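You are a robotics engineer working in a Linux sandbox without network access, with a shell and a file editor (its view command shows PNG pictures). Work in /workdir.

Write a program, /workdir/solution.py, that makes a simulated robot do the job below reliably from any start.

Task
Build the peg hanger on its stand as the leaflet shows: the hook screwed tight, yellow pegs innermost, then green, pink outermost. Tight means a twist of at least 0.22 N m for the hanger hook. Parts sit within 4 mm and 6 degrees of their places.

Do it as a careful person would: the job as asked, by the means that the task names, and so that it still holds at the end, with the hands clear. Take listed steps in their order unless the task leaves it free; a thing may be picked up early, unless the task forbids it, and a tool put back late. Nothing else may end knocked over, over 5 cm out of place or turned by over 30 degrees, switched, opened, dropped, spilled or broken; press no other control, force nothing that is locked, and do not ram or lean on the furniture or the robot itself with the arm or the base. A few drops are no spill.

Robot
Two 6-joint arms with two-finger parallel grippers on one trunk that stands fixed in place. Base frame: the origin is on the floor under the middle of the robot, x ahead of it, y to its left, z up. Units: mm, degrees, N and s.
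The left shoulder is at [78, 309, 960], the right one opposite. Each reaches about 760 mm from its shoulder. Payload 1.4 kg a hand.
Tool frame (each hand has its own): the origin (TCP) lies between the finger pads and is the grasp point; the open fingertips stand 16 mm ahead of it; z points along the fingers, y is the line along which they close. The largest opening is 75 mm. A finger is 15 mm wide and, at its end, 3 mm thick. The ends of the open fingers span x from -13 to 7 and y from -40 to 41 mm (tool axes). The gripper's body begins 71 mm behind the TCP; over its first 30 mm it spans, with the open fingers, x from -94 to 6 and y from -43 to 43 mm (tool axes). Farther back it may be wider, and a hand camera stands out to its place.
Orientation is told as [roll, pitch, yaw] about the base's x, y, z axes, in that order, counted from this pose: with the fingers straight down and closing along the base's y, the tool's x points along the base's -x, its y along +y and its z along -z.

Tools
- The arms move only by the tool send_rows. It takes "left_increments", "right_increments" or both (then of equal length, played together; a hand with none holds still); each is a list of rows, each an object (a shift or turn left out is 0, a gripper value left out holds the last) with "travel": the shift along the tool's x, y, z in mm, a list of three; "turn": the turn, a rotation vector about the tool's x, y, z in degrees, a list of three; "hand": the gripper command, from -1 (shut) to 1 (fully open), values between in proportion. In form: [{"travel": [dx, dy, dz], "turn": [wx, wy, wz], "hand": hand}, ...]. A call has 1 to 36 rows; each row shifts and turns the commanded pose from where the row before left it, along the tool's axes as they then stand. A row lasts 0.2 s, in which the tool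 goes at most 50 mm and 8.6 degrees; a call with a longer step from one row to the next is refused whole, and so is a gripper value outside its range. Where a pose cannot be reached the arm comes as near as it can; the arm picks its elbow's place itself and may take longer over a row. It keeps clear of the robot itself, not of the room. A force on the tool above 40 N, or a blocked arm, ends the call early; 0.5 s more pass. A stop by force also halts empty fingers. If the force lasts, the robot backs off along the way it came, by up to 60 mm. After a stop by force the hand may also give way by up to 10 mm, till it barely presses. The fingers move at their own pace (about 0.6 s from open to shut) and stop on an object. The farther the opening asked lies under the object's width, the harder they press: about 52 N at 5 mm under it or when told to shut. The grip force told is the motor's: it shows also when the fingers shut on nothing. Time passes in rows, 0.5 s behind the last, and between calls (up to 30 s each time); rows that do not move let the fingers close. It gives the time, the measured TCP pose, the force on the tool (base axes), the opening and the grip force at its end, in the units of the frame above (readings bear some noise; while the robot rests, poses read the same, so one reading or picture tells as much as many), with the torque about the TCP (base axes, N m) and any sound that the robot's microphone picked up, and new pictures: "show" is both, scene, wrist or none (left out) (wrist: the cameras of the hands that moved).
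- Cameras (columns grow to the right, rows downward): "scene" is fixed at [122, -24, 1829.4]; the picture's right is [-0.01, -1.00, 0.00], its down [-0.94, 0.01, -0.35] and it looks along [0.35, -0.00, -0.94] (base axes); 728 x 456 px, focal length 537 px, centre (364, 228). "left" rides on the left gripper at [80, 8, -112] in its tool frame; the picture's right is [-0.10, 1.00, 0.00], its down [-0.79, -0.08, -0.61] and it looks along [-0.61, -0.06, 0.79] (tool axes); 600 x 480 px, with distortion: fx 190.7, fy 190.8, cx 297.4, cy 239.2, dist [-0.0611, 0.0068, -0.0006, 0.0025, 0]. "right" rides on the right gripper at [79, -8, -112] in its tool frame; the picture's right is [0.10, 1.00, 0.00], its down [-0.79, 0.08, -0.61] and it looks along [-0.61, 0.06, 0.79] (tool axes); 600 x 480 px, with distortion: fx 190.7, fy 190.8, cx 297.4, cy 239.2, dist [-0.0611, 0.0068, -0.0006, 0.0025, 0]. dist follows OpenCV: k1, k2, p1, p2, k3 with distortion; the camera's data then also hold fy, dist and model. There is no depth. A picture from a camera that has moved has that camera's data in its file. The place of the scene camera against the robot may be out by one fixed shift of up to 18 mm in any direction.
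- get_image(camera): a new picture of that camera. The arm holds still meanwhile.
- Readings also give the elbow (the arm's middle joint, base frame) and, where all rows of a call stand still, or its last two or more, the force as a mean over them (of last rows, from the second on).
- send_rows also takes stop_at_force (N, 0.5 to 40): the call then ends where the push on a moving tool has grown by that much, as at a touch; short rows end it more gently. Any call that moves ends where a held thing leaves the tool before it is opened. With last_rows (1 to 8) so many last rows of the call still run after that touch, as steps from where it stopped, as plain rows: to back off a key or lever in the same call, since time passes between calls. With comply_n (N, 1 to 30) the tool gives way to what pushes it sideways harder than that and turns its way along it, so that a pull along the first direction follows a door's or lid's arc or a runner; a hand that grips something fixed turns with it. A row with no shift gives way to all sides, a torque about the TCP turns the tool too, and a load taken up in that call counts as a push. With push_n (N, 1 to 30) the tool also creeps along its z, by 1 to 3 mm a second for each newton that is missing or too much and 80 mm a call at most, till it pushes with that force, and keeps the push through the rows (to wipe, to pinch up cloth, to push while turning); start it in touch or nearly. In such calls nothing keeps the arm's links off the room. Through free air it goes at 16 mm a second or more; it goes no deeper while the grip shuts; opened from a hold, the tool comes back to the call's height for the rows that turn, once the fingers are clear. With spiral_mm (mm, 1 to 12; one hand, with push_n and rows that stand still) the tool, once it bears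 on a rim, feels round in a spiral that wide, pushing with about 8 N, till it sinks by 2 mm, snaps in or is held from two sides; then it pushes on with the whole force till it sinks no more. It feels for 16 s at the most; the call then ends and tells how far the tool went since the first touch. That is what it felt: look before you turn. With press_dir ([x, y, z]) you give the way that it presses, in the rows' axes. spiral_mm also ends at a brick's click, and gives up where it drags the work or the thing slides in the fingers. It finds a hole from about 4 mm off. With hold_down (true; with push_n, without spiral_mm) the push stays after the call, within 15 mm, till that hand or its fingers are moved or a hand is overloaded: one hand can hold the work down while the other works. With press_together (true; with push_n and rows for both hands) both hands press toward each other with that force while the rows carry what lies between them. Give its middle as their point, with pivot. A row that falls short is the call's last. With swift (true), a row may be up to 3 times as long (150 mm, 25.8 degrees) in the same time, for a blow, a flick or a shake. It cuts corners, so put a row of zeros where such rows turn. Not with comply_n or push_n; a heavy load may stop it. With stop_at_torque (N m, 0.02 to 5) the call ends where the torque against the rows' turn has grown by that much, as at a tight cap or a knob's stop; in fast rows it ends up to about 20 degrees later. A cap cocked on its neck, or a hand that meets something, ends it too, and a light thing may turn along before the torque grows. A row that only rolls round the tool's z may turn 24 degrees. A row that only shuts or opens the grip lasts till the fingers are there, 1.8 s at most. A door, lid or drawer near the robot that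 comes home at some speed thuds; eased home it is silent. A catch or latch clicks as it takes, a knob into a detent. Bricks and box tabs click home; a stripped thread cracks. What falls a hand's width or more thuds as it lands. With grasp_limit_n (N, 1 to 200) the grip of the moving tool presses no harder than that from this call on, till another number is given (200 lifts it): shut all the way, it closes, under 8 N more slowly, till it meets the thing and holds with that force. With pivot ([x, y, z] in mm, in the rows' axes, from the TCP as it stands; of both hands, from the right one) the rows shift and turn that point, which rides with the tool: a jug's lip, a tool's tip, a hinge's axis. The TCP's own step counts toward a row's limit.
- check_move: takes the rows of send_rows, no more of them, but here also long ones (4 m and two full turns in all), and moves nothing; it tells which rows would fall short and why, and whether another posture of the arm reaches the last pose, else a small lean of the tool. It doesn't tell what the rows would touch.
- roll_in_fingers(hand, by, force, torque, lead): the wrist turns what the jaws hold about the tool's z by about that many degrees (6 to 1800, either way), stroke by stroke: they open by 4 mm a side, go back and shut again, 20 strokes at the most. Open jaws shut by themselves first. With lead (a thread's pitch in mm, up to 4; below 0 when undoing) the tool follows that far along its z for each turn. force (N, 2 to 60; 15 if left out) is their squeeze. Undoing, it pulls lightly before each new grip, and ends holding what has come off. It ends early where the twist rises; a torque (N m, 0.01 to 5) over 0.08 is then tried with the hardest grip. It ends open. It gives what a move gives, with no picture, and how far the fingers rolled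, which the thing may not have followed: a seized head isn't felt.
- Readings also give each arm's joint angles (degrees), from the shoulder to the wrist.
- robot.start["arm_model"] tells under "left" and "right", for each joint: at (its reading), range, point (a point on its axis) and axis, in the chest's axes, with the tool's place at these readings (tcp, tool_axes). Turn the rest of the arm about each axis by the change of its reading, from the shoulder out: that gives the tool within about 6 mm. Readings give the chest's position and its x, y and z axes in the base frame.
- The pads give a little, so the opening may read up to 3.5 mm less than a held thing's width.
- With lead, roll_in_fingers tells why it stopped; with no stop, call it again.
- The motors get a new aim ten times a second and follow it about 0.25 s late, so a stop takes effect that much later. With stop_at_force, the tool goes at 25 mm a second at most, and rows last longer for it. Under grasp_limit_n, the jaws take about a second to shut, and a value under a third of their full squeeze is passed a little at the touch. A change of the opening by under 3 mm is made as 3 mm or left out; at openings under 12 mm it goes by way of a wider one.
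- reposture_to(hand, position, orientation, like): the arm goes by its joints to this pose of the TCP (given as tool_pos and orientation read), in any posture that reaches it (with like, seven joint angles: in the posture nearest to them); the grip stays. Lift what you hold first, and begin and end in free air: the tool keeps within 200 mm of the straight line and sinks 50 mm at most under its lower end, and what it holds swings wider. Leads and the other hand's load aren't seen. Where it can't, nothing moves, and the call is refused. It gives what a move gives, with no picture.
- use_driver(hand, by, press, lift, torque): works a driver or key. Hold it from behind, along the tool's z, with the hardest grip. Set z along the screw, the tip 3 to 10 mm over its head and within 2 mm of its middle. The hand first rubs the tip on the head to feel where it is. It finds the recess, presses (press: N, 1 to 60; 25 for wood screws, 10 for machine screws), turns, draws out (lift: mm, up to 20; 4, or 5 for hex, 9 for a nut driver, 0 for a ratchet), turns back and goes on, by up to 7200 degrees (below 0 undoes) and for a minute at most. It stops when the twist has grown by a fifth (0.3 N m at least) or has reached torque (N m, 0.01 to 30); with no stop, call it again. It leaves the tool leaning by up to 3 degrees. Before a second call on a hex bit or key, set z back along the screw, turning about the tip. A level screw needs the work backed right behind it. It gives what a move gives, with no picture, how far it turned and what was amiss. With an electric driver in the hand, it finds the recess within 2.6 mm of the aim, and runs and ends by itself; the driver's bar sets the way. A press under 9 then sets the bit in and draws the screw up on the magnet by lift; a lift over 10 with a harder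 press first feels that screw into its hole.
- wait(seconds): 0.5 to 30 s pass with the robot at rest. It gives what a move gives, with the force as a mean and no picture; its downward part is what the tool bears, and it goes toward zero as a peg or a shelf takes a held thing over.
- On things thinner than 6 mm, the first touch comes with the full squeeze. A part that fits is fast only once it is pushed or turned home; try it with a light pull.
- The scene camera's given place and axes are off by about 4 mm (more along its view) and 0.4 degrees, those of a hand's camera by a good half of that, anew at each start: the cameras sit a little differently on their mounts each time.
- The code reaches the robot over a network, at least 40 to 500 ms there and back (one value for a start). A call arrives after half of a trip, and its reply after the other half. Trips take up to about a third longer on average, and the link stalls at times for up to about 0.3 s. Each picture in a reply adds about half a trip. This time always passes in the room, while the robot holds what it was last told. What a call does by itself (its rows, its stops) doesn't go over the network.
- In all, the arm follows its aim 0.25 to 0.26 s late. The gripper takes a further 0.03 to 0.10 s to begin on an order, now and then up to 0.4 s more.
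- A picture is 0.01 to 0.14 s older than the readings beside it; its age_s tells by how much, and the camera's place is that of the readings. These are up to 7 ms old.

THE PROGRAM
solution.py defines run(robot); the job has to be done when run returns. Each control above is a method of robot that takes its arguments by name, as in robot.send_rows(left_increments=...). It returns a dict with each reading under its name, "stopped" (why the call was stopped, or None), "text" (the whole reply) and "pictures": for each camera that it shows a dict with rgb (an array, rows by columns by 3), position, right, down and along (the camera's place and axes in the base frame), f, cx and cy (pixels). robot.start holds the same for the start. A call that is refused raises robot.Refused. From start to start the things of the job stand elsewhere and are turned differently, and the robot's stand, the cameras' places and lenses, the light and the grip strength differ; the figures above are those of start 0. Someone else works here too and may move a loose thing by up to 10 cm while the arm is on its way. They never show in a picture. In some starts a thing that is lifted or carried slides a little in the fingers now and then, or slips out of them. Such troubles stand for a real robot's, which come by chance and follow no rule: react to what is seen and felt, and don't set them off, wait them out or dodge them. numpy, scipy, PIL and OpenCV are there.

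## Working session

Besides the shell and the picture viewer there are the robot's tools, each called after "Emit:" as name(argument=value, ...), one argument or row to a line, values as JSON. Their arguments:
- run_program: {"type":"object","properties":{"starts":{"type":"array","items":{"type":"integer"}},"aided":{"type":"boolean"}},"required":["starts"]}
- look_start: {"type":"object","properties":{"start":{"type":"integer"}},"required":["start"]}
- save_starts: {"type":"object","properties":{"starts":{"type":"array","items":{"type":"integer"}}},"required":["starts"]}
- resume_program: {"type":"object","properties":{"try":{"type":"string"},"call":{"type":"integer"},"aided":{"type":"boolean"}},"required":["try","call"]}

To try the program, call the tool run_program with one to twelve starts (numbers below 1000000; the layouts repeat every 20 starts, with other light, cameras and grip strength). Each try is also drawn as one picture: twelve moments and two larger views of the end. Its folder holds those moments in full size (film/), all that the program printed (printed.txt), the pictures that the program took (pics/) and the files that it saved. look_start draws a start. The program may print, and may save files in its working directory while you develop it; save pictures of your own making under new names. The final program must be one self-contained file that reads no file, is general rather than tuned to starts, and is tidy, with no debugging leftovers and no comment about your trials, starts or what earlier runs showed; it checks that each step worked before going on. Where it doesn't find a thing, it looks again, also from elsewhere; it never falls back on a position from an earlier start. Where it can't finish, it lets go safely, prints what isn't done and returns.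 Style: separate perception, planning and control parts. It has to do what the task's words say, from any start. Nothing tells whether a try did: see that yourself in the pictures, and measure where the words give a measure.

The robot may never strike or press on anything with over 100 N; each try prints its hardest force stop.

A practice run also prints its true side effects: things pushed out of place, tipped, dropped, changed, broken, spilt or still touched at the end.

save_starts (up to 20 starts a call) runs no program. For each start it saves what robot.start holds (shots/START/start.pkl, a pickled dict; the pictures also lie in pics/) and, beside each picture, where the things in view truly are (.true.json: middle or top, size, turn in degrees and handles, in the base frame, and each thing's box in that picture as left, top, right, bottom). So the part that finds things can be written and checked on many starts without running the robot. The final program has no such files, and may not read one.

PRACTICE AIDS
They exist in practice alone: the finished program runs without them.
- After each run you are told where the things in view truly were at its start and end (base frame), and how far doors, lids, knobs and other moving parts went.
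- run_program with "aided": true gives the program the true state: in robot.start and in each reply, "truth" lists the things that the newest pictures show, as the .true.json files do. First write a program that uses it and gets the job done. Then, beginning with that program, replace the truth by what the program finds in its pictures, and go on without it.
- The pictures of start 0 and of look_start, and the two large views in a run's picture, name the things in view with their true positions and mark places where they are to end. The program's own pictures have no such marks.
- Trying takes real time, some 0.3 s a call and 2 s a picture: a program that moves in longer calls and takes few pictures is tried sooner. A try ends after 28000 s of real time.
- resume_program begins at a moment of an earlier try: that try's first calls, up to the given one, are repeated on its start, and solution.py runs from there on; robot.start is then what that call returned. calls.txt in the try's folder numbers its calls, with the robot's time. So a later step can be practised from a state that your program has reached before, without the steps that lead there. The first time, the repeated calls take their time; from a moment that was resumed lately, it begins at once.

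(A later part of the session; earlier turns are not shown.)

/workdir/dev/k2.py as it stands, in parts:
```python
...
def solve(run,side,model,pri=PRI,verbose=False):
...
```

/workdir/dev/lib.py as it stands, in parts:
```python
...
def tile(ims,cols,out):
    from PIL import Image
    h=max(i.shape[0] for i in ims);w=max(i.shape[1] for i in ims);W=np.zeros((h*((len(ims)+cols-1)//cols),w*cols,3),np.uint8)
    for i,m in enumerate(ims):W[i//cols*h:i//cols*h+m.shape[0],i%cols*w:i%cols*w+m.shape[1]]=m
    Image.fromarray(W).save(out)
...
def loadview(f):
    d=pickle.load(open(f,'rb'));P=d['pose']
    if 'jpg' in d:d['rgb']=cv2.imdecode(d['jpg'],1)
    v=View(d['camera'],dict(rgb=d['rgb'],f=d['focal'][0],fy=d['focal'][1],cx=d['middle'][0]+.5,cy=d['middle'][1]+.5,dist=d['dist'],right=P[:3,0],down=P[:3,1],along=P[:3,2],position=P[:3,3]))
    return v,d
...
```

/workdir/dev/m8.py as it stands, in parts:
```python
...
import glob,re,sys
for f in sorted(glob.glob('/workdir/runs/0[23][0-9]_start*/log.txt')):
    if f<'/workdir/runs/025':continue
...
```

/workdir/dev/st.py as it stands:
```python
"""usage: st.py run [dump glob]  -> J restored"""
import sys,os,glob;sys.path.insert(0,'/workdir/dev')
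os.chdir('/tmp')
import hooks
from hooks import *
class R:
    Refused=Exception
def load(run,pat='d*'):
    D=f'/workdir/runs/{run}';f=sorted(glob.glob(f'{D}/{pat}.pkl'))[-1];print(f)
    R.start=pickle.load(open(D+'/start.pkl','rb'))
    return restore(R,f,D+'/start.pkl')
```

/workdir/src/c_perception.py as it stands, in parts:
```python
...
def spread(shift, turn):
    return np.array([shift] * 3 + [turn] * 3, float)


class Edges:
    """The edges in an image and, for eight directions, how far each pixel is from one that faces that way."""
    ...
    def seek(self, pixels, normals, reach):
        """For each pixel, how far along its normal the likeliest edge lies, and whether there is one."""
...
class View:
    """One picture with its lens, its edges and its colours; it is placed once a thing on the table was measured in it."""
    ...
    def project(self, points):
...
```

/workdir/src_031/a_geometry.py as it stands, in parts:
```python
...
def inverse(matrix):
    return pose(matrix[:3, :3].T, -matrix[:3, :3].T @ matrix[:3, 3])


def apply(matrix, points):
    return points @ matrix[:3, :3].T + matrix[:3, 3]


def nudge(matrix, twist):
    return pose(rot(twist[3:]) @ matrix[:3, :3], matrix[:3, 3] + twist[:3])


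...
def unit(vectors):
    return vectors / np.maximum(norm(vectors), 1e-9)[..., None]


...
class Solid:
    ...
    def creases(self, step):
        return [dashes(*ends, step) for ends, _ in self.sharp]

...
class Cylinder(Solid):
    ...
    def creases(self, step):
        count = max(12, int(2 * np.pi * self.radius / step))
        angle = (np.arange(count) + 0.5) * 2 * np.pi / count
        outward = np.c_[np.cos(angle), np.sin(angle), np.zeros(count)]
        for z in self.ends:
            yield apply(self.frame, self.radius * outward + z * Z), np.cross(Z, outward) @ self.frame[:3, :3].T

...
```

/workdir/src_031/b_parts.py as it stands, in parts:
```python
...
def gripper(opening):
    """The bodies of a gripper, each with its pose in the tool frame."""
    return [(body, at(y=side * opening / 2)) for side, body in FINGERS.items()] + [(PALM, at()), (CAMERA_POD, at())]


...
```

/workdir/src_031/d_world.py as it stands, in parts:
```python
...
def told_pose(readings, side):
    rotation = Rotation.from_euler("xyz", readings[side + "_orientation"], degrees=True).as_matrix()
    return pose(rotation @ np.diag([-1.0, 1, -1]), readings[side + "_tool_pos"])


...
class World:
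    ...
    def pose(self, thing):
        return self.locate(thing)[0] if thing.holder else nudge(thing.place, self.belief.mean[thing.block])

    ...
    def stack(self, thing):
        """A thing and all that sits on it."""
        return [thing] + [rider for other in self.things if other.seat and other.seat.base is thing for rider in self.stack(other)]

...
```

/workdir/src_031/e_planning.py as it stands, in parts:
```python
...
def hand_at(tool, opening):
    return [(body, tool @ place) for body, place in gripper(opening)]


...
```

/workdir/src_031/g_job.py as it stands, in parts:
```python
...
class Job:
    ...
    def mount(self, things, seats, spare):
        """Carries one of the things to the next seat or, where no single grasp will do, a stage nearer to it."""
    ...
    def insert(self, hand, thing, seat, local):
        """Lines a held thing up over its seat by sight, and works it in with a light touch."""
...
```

View /workdir/v/a.png

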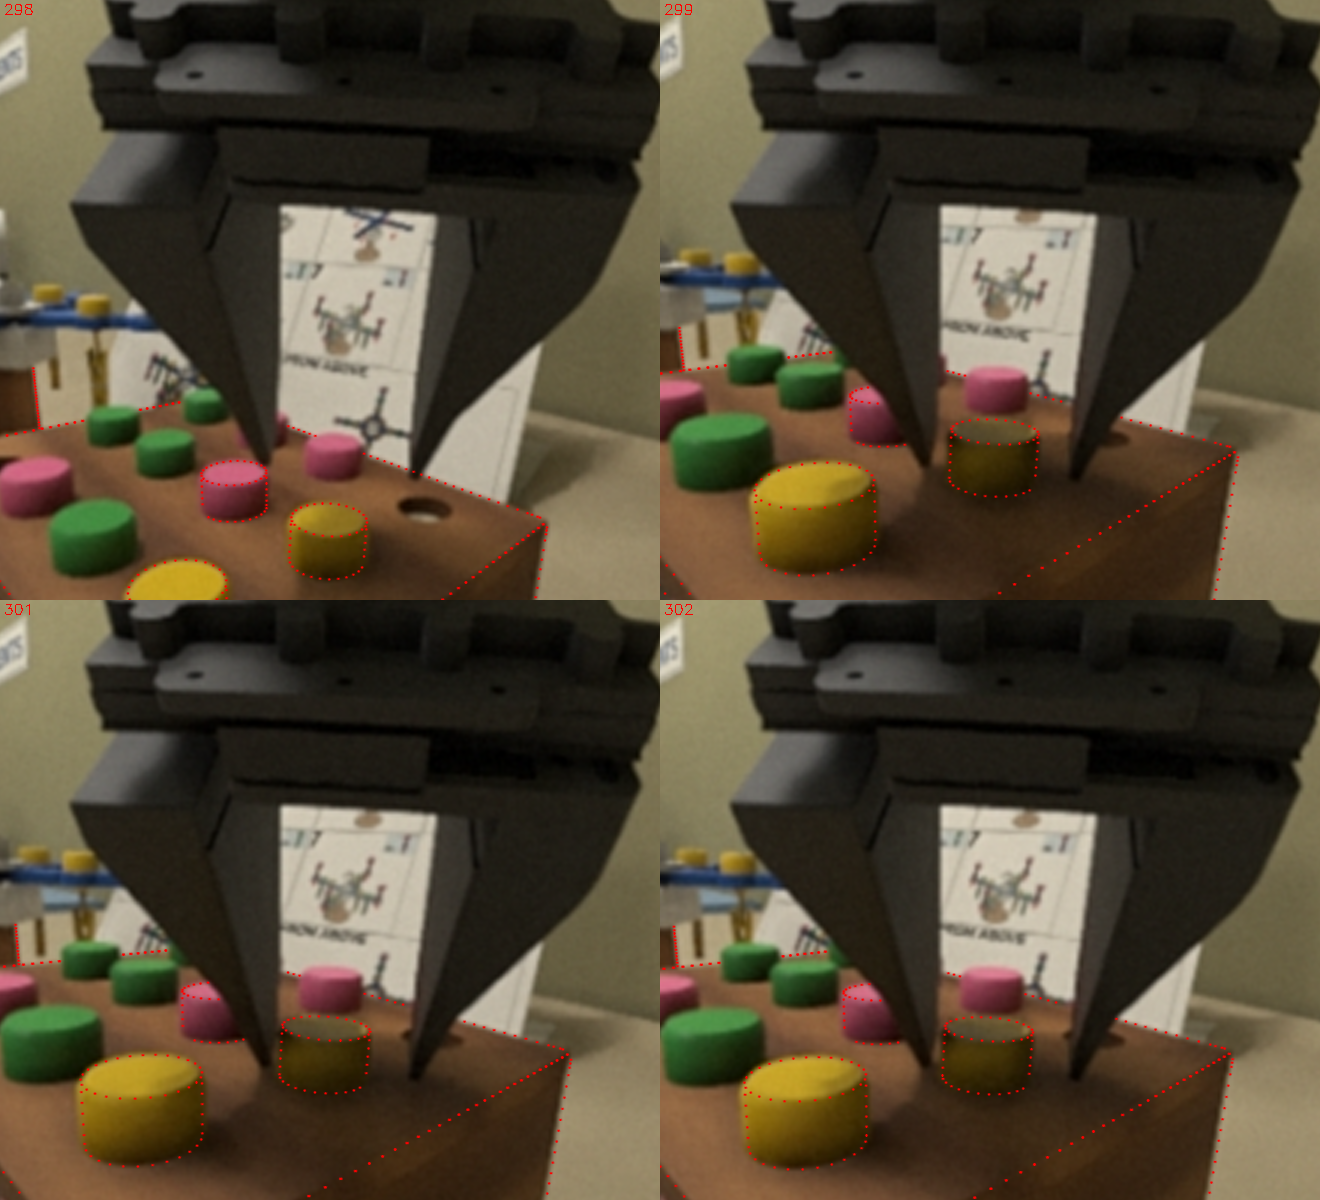

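```bash
cd /workdir && cat > dev/m12.py <<'EOF'
import sys;sys.path.insert(0,'/workdir/dev')
from st import *
import io,contextlib
ims=[]
for D in sorted(glob.glob('/workdir/runs/032_start*'))+['/workdir/runs/030_start103']:
    with contextlib.redirect_stdout(io.StringIO()):J=load(D.split('/')[-1])
    W=J.world;B=W.belief
    print(D[-3:],*[f'{s} {B.mean[l.mount_error]} sd {np.sqrt(np.diag(B.covariance)[l.mount_error][:3])}' for s,l in W.limbs.items()])
for run,n in (('032_start104',302),('032_start105',None),('032_start106',None),('030_start103',None)):
    fs=sorted(glob.glob(f'/workdir/runs/{run}/v*.pkl'))
    if n:f=fs[n-1]
    else:f=next(f for f in fs[::-1] if (lambda d:d['camera']=='right' and 30<d['tools']['right'][1]<40 and d['tools']['right'][0][2,3]<860)(pickle.load(open(f,'rb'))))
    v,d=loadview(f);t,o=d['tools']['right'];sc=5
    im=cv2.resize(d['rgb'],None,fx=sc,fy=sc,interpolation=cv2.INTER_CUBIC)
    for b,m in hand_at(t,o)[:2]:
        for p in v.project(apply(m,np.vstack([x for s in b.solids[:2] for x,_ in s.creases(2)]))):cv2.circle(im,tuple(np.round(((p+.5)*sc-.5)*16).astype(int)),14,(255,0,0),-1,cv2.LINE_AA,4)
    ims.append(im[::-1,::-1][170*sc:285*sc,245*sc:365*sc])
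tile(ims,2,'/workdir/v/a.png')
EOF
python3 dev/m12.py
```

```text
104 left [ 3.37  1.17 -2.76 -0.1   0.05 -0.03] sd [0.38 0.62 0.55] right [ 2.48  0.76  2.09  0.23  0.17 -0.12] sd [0.43 0.61 0.56]
105 left [-0.33  0.05 -0.37  0.03  0.13 -0.01] sd [0.31 0.62 0.48] right [-3.13  1.43  2.86  0.03 -0.06 -0.11] sd [0.53 0.63 0.77]
106 left [-0.06  1.08  0.76 -0.02 -0.   -0.1 ] sd [0.32 0.61 0.54] right [-2.41 -0.06  1.35 -0.11 -0.07  0.01] sd [0.54 0.67 0.75]
107 left [ 0.07 -1.22  0.97  0.1  -0.23  0.12] sd [0.31 0.61 0.44] right [-0.53 -0.74  1.28  0.08  0.17  0.08] sd [0.54 0.62 0.75]
108 left [ 0.84 -0.52 -1.44  0.12  0.29  0.02] sd [0.37 0.62 0.57] right [ 0.52  1.38  0.84  0.11 -0.11 -0.07] sd [0.55 0.64 0.73]
109 left [-1.21 -0.11 -1.32  0.21 -0.15  0.02] sd [0.32 0.61 0.52] right [ 1.01  0.94  0.55  0.05 -0.08 -0.1 ] sd [0.47 0.62 0.71]
110 left [ 5.32  0.27 -1.83  0.07  0.04  0.05] sd [0.3  0.63 0.5 ] right [ 2.33 -0.84 -1.84 -0.01 -0.09  0.04] sd [0.56 0.64 0.72]
111 left [ 1.56 -1.17  2.94 -0.2   0.09  0.13] sd [0.26 0.61 0.47] right [ 1.2  -0.3   1.54  0.11  0.06  0.04] sd [0.6  0.64 0.81]
112 left [ 0.78  0.73  0.07 -0.    0.16 -0.05] sd [0.47 0.62 0.65] right [ 1.45 -0.95 -2.67 -0.05  0.14  0.06] sd [0.57 0.65 0.81]
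113 left [ 0.81 -1.06 -1.96 -0.09  0.16  0.09] sd [0.4  0.62 0.56] right [-1.2  -0.23  1.22  0.34 -0.07  0.01] sd [0.5  0.64 0.72]
114 left [ 2.51  0.46 -0.54 -0.08  0.05 -0.03] sd [0.46 0.63 0.65] right [-4.63  0.31  3.36  0.14  0.09 -0.  ] sd [0.5  0.63 0.76]
116 left [-0.64 -1.54  1.03  0.24  0.03  0.12] sd [0.33 0.61 0.54] right [ 0.92  0.03 -3.76 -0.   -0.06 -0.05] sd [0.6  0.66 0.83]
103 left [ 1.43 -0.59  0.53 -0.06  0.19  0.07] sd [0.41 0.62 0.53] right [ 5.41 -0.16  0.79 -0.19  0.18 -0.03] sd [0.44 0.64 0.65]
```

View /workdir/v/a.png

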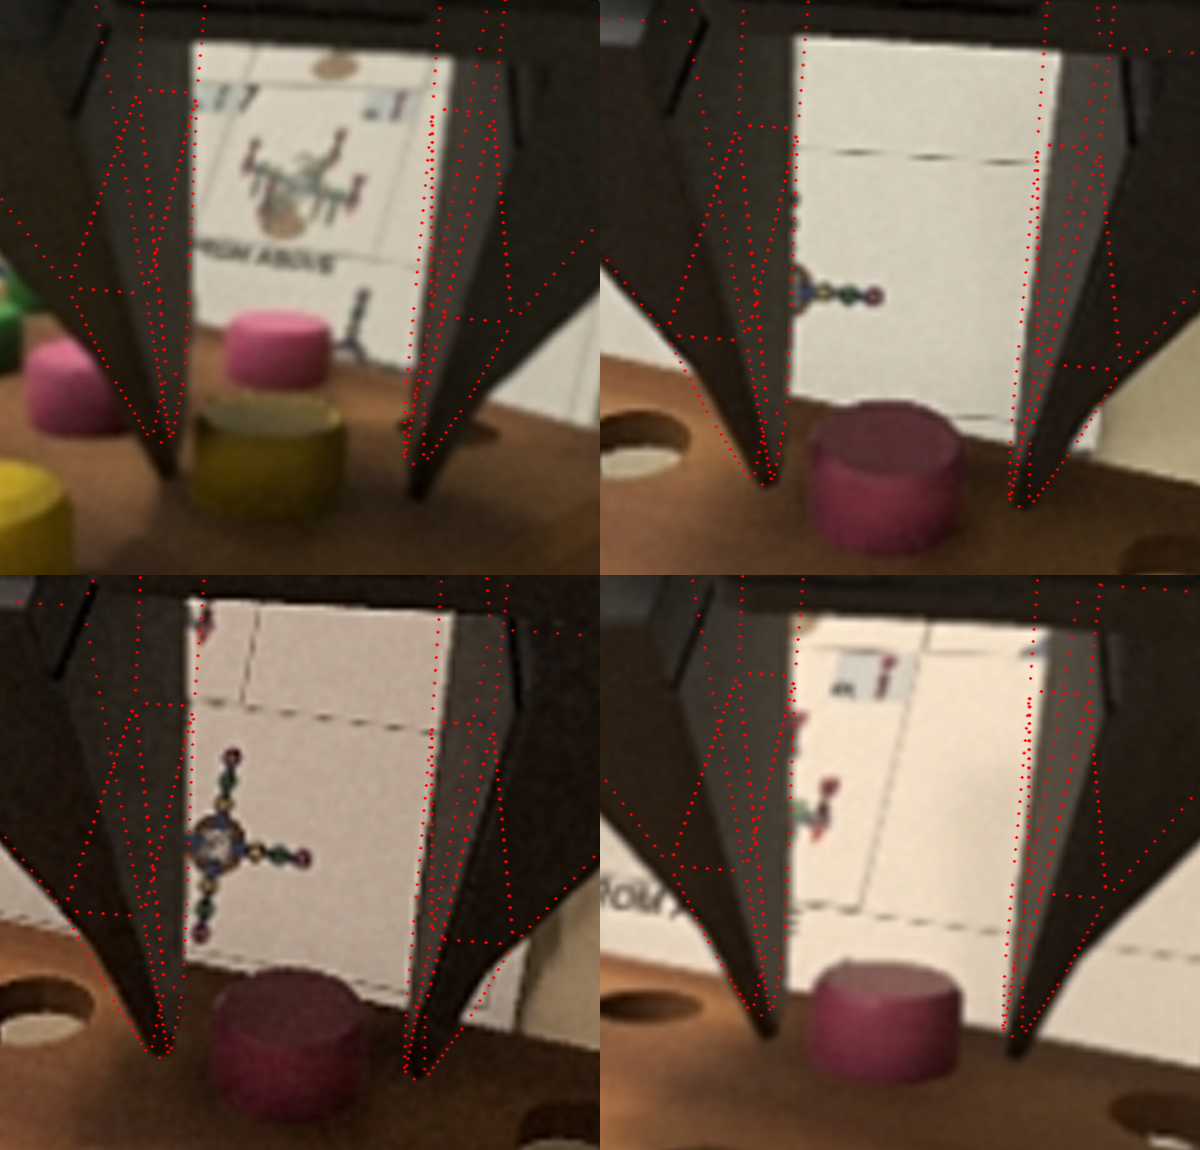

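```bash
cd /workdir && cat > dev/n1.py <<'EOF'
import sys,glob;sys.path.insert(0,'/workdir/dev')
from lib import *
ims=[]
for run in ('032_start104','032_start110','032_start106'):
    D='/workdir/runs/'+run;S=pickle.load(open(D+'/start.pkl','rb'))
    for n in (3,6):
        v,d=loadview(f'{D}/v{n:03d}.pkl');side=d['camera'];mount=inverse(told_pose(S,side))@View(side,S['pictures'][side]).told
        print(run,side,mount[:3,3],d['tools'][side][1],v.focal)
        v.pose=mount;sc=4
        im=cv2.resize(d['rgb'],None,fx=sc,fy=sc,interpolation=cv2.INTER_CUBIC)
        for b,m in gripper(75)[:2]:
            for p in v.project(apply(m,np.vstack([x for s in b.solids[:2] for x,_ in s.creases(2)]))):cv2.circle(im,tuple(np.round(((p+.5)*sc-.5)*16).astype(int)),12,(255,0,0),-1,cv2.LINE_AA,4)
        ims.append(im[::-1,::-1][170*sc:280*sc,210*sc:395*sc])
tile(ims,2,'/workdir/v/a.png')
EOF
python3 dev/n1.py
```

```text
032_start104 right [  79.57   -8.33 -111.56] 75.0 [190.7 190.8]
032_start104 left [  79.17    8.06 -111.38] 75.0 [190.7 190.8]
032_start110 right [  78.64   -8.04 -111.71] 74.9 [190.7 190.8]
032_start110 left [  79.53    8.06 -111.52] 74.9 [190.7 190.8]
032_start106 right [  79.27   -7.28 -111.68] 74.9 [190.7 190.8]
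032_start106 left [  79.91    8.08 -111.53] 74.9 [190.7 190.8]
```

View /workdir/v/a.png

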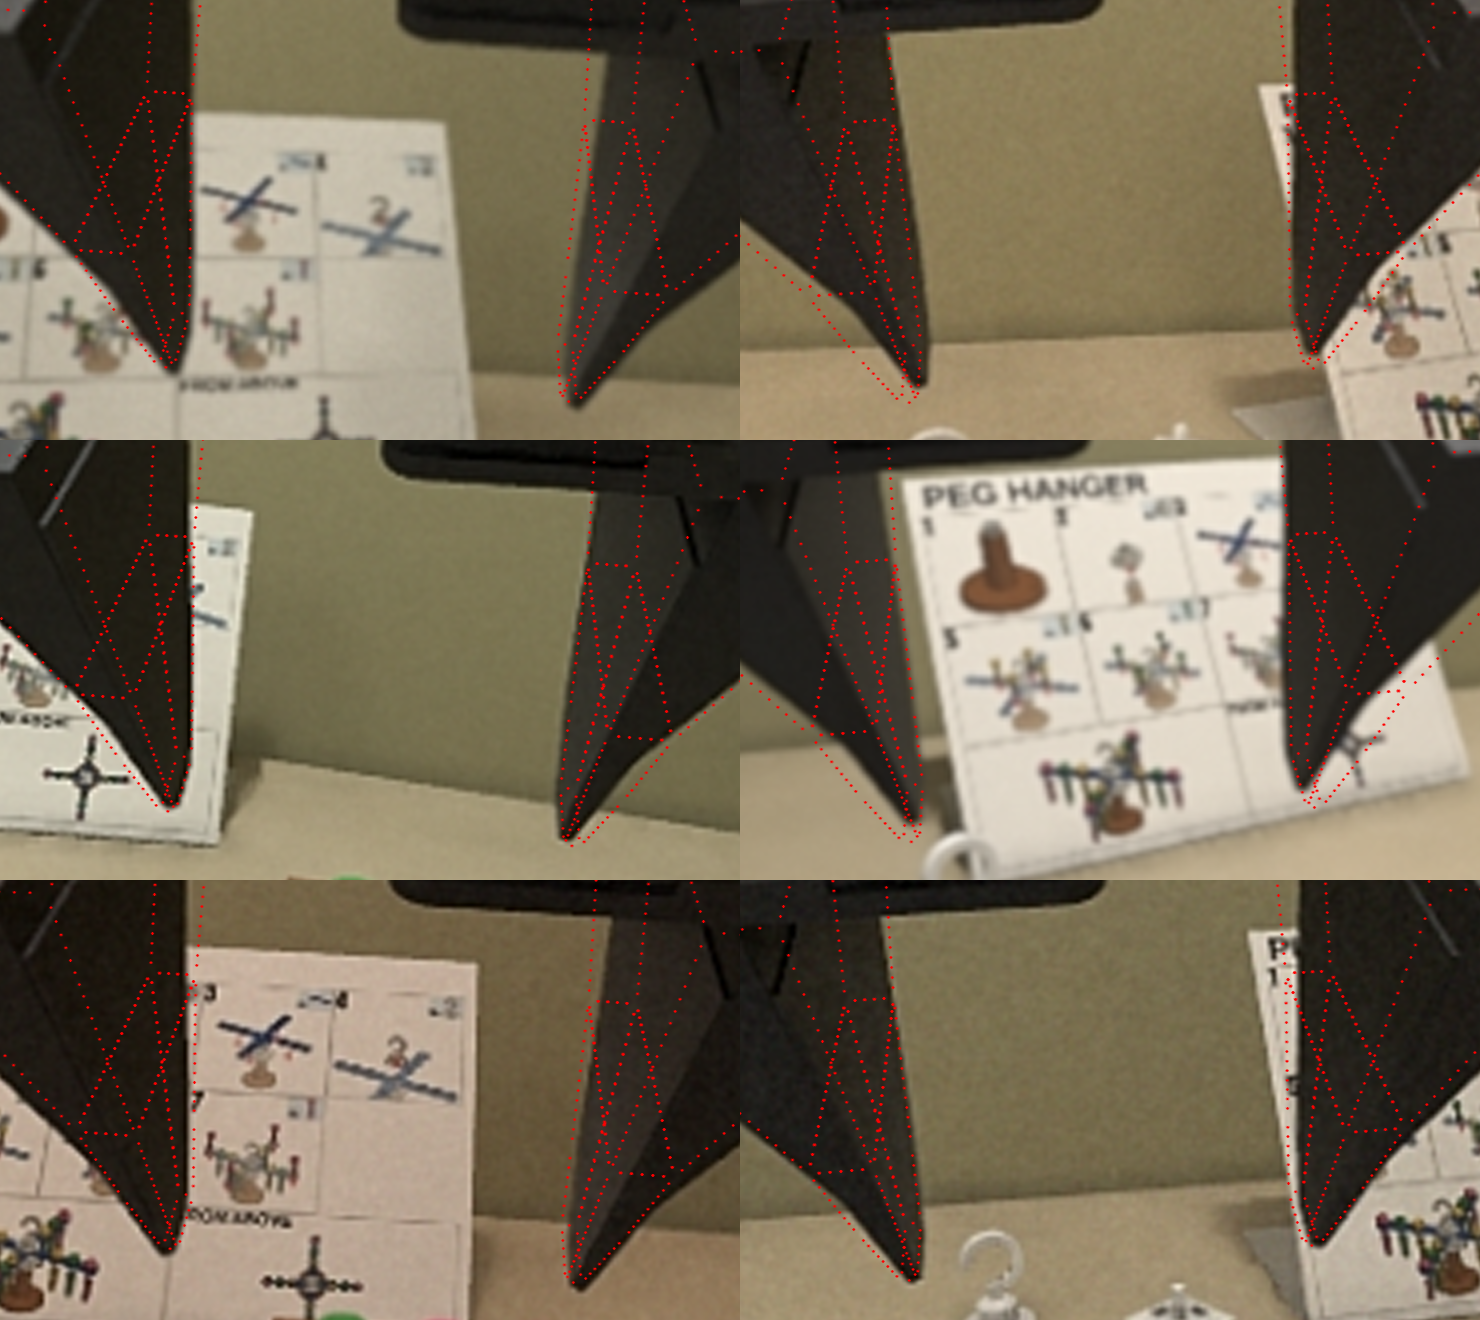

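```bash
cd /workdir && cat > dev/n2.py <<'EOF'
import sys,glob;sys.path.insert(0,'/workdir/dev')
from lib import *
V=[];seen=set()
for D in sorted(glob.glob('/workdir/runs/0[23][0-9]_start*'))[::-1]:
    k=D.split('start')[1]
    if k in seen or D<'/workdir/runs/026' or not glob.glob(D+'/d0000_find*'):continue
    seen.add(k);S=pickle.load(open(D+'/start.pkl','rb'))
    for n in (4,7):
        v,d=loadview(f'{D}/v{n:03d}.pkl');side=d['camera'];v.pose=inverse(told_pose(S,side))@View(side,S['pictures'][side]).told
        v.run=k;v.op=d['tools'][side][1];v.colours=None;v.smooth=None;V.append(v)
print(len(V))
def pts(t):
    inner=[(t[0],t[5],16),(t[1],t[5],4),(t[2],t[5],-18)];outer=[(6,t[3],16),(5.5,t[4],0)]
    P,T=map(np.vstack,zip(*[(np.array(a)+np.outer(np.linspace(.15,.85,8),np.subtract(b,a)),np.tile(unit(np.subtract(b,a)),(8,1))) for a,b in((inner[0],inner[1]),(inner[1],inner[2]),outer)]))
    P=P+37.5*Y
    return np.vstack([P,P*(1,-1,1)]),np.vstack([T,T*(1,-1,1)])
t=np.array([-7,-17,-35,1.5,6,0.]);tw=np.zeros((len(V),6));K=np.diag(1/spread(1.4,.2)**2)
E=[]
for v in V:
    e=Edges.__new__(Edges);e.image=v.image;E.append(e)
for it,reach in enumerate((7,6,4,3,2,2,1.5,1.5)):
    H=np.diag(1/np.array([5,5,5,3,3,1.])**2);g=np.zeros(6);keep=[];res=[]
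    for v,e,w in zip(V,E,tw):
        f=lambda t,w:v.project(apply(inverse(nudge(v.pose,w)),pts(t)[0])@v.pose[:3,:3].T+v.pose[:3,3])
        P,T=pts(t);p=f(t,w);n=unit(v.project(P+T)-v.project(P))[:,::-1]*(-1,1)
        off,found=e.seek(p,n,reach);W=found/(1+(off/(.35*reach))**2)/.5**2;res.append(np.where(found,off,np.nan))
        A=np.stack([((f(t+.01*a,w)-p)*n).sum(1)/.01 for a in np.eye(6)],1);B=np.stack([((f(t,w+.01*a)-p)*n).sum(1)/.01 for a in np.eye(6)],1)
        C=np.linalg.inv(B.T@(B*W[:,None])+K);AB=A.T@(B*W[:,None]);b=B.T@(W*off)-K@w
        H+=A.T@(A*W[:,None])-AB@C@AB.T;g+=A.T@(W*off)-AB@C@b;keep.append((C,AB,b))
    dt=np.linalg.solve(H,g)*(it>1);t+=dt
    for w,(C,AB,b) in zip(tw,keep):w+=C@(b-AB.T@dt)
    print(t,'mean',tw.mean(0),'sd',tw.std(0),np.nanmedian(np.abs(res)))
print(np.nanmedian(res,0).reshape(-1,8))
for s in('left','right'):print(s,tw[[v.camera==s for v in V]].mean(0))
for v,w in zip(V,tw):
    if int(v.run)>=103:print(v.run,v.camera,w)
EOF
python3 dev/n2.py
```

```text
124
[ -7.  -17.  -35.    1.5   6.    0. ] mean [-0.79  0.03  0.77 -0.01  0.08  0.  ] sd [1.45 0.79 2.09 0.26 0.08 0.21] 1.351702052043671
[ -7.  -17.  -35.    1.5   6.    0. ] mean [-1.01  0.04  1.21 -0.01  0.09  0.01] sd [1.63 0.94 2.3  0.25 0.07 0.21] 0.4012261066983478
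[-12.33 -21.71 -35.19   2.33   5.87   1.18] mean [-0.14  0.04  0.01 -0.01 -0.01  0.01] sd [1.76 0.99 2.37 0.18 0.07 0.16] 0.3284288124270627
[-11.95 -20.88 -34.36   2.33   5.77   1.09] mean [-0.18  0.03 -0.03 -0.01 -0.01  0.  ] sd [1.81 1.04 2.29 0.15 0.07 0.1 ] 0.17992604592241798
[-11.07 -20.34 -33.92   2.4    5.81   1.02] mean [-0.12  0.04  0.01 -0.01 -0.    0.  ] sd [1.84 1.04 2.26 0.11 0.07 0.08] 0.1586285656210824
[-10.22 -19.77 -33.48   2.41   5.79   0.92] mean [-0.11  0.04  0.01 -0.01 -0.    0.  ] sd [1.87 1.04 2.26 0.1  0.07 0.08] 0.1406246343797502
[ -9.17 -19.17 -32.98   2.42   5.79   0.81] mean [-0.09  0.04  0.02 -0.01 -0.    0.  ] sd [1.88 1.04 2.22 0.08 0.07 0.07] 0.1271763880412456
[ -8.43 -18.75 -32.63   2.41   5.78   0.73] mean [-0.1   0.05  0.01 -0.01 -0.    0.  ] sd [1.89 1.04 2.23 0.08 0.07 0.07] 0.11460443084270927
[[-0.11 -0.07 -0.04 -0.03 -0.01  0.   -0.01 -0.02]
 [ 0.    0.03 -0.01  0.   -0.   -0.03 -0.03 -0.01]
 [ 0.03 -0.   -0.01 -0.01 -0.02 -0.   -0.   -0.  ]
 [ 0.08  0.08  0.06  0.05  0.04  0.02  0.01  0.02]
 [-0.03 -0.01  0.01 -0.02  0.    0.    0.01  0.02]
 [-0.04 -0.    0.02  0.   -0.01 -0.01 -0.03 -0.06]]
left [ 0.13 -0.07  0.06 -0.02  0.    0.02]
right [-0.32  0.17 -0.04  0.01 -0.01 -0.02]
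116 right [-0.84  0.53 -4.76 -0.04 -0.22 -0.02]
116 left [-0.55 -1.68  1.98  0.05  0.03  0.08]
114 right [-4.6   1.35  1.76 -0.16 -0.08  0.03]
114 left [ 2.51  1.31 -2.51 -0.04  0.01 -0.03]
113 right [-1.74 -0.29  0.82  0.03 -0.05  0.01]
113 left [ 0.72 -0.82 -2.8   0.03 -0.09  0.05]
112 right [ 1.6  -0.84 -3.62  0.02 -0.08  0.02]
112 left [ 0.59  0.6   0.09  0.06  0.04 -0.06]
111 right [ 1.04 -0.92  0.66 -0.02  0.09  0.07]
111 left [ 1.   -0.51  2.28 -0.07  0.1   0.09]
110 right [ 2.37 -0.68 -3.35 -0.01 -0.04  0.03]
110 left [ 4.8  -0.5  -2.36 -0.03  0.1   0.1 ]
109 right [ 0.54  1.34 -0.03  0.03  0.   -0.12]
109 left [-0.78 -0.08 -1.92  0.08 -0.07 -0.04]
108 right [ 0.32  1.05 -0.18  0.02 -0.   -0.09]
108 left [ 1.25 -0.47 -2.3   0.08  0.01 -0.02]
107 right [-0.09 -0.33  0.35  0.06  0.01 -0.02]
107 left [ 0.22 -1.13 -0.45  0.11  0.02  0.01]
106 right [-2.51  0.3   0.11 -0.05 -0.07  0.02]
106 left [-0.72  1.04 -0.64 -0.05 -0.09 -0.04]
105 right [-3.14  1.97  0.08 -0.13 -0.07 -0.03]
105 left [ 0.3  -0.17 -1.12  0.1  -0.   -0.05]
104 right [-0.64  1.13 -1.61 -0.08 -0.07 -0.03]
104 left [ 3.87  1.44 -2.7  -0.08  0.04  0.01]
103 right [ 3.8   0.57 -3.38 -0.09  0.01 -0.02]
103 left [ 0.98 -0.59  1.08 -0.07  0.07  0.08]
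```

```bash
cd /workdir && ls && wc -l src/*.py && cat dev/build.py && cat dev/full.py
```

```text
bak
dev
log.txt
pics
runs
shots
solution.py
src
src_025
src_026
src_027
src_028
src_029
src_030
src_031
src_bak1
start0
v
   317 src/a_geometry.py
   131 src/b_parts.py
   350 src/c_perception.py
   413 src/d_world.py
   388 src/e_planning.py
   180 src/f_control.py
   611 src/g_job.py
  2390 total
"""concatenates src into a self-contained solution.py without the development hooks"""
import ast,glob,re,sys
HOOKS={'LOG','TRACE','SHOW','NOTE','DUMP'}
text=''.join(open(f).read() for f in sorted(glob.glob('/workdir/src/[a-z]_*.py')))
drop=set()
for node in ast.walk(ast.parse(text)):
    if isinstance(node,ast.FunctionDef) and node.name in HOOKS or isinstance(node,ast.Expr) and isinstance(node.value,ast.Call) and getattr(node.value.func,'id','') in HOOKS:
        drop|=set(range(node.lineno,node.end_lineno+1))
text='\n'.join(l for i,l in enumerate(text.split('\n'),1) if i not in drop)
text=re.sub(r'\n{4,}','\n\n\n',text).rstrip()+'\n'
tree=ast.parse(text)
names=[n.id for n in ast.walk(tree) if isinstance(n,ast.Name)]+[n.attr for n in ast.walk(tree) if isinstance(n,ast.Attribute)]
for n in ast.walk(tree):
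    if isinstance(n,(ast.FunctionDef,ast.ClassDef)) and n.name not in names and not n.name.startswith('__') and n.name!='run':print('unused',n.name)
    if isinstance(n,ast.Name) and isinstance(n.ctx,ast.Store) and names.count(n.id)==1 and n.id!='_':print('unused',n.id,n.lineno)
out=sys.argv[1] if len(sys.argv)>1 else '/workdir/solution.py'
open(out,'w').write(text);print(out,text.count('\n'),'lines; longest',max(map(len,text.split('\n'))))
import sys;sys.path.insert(0,'/workdir/dev')
import hooks
from hooks import *
def run(robot):
    J=job(robot)
    try:J.build()
    except Exception:log(traceback.format_exc());print(traceback.format_exc())
    log('END')
```

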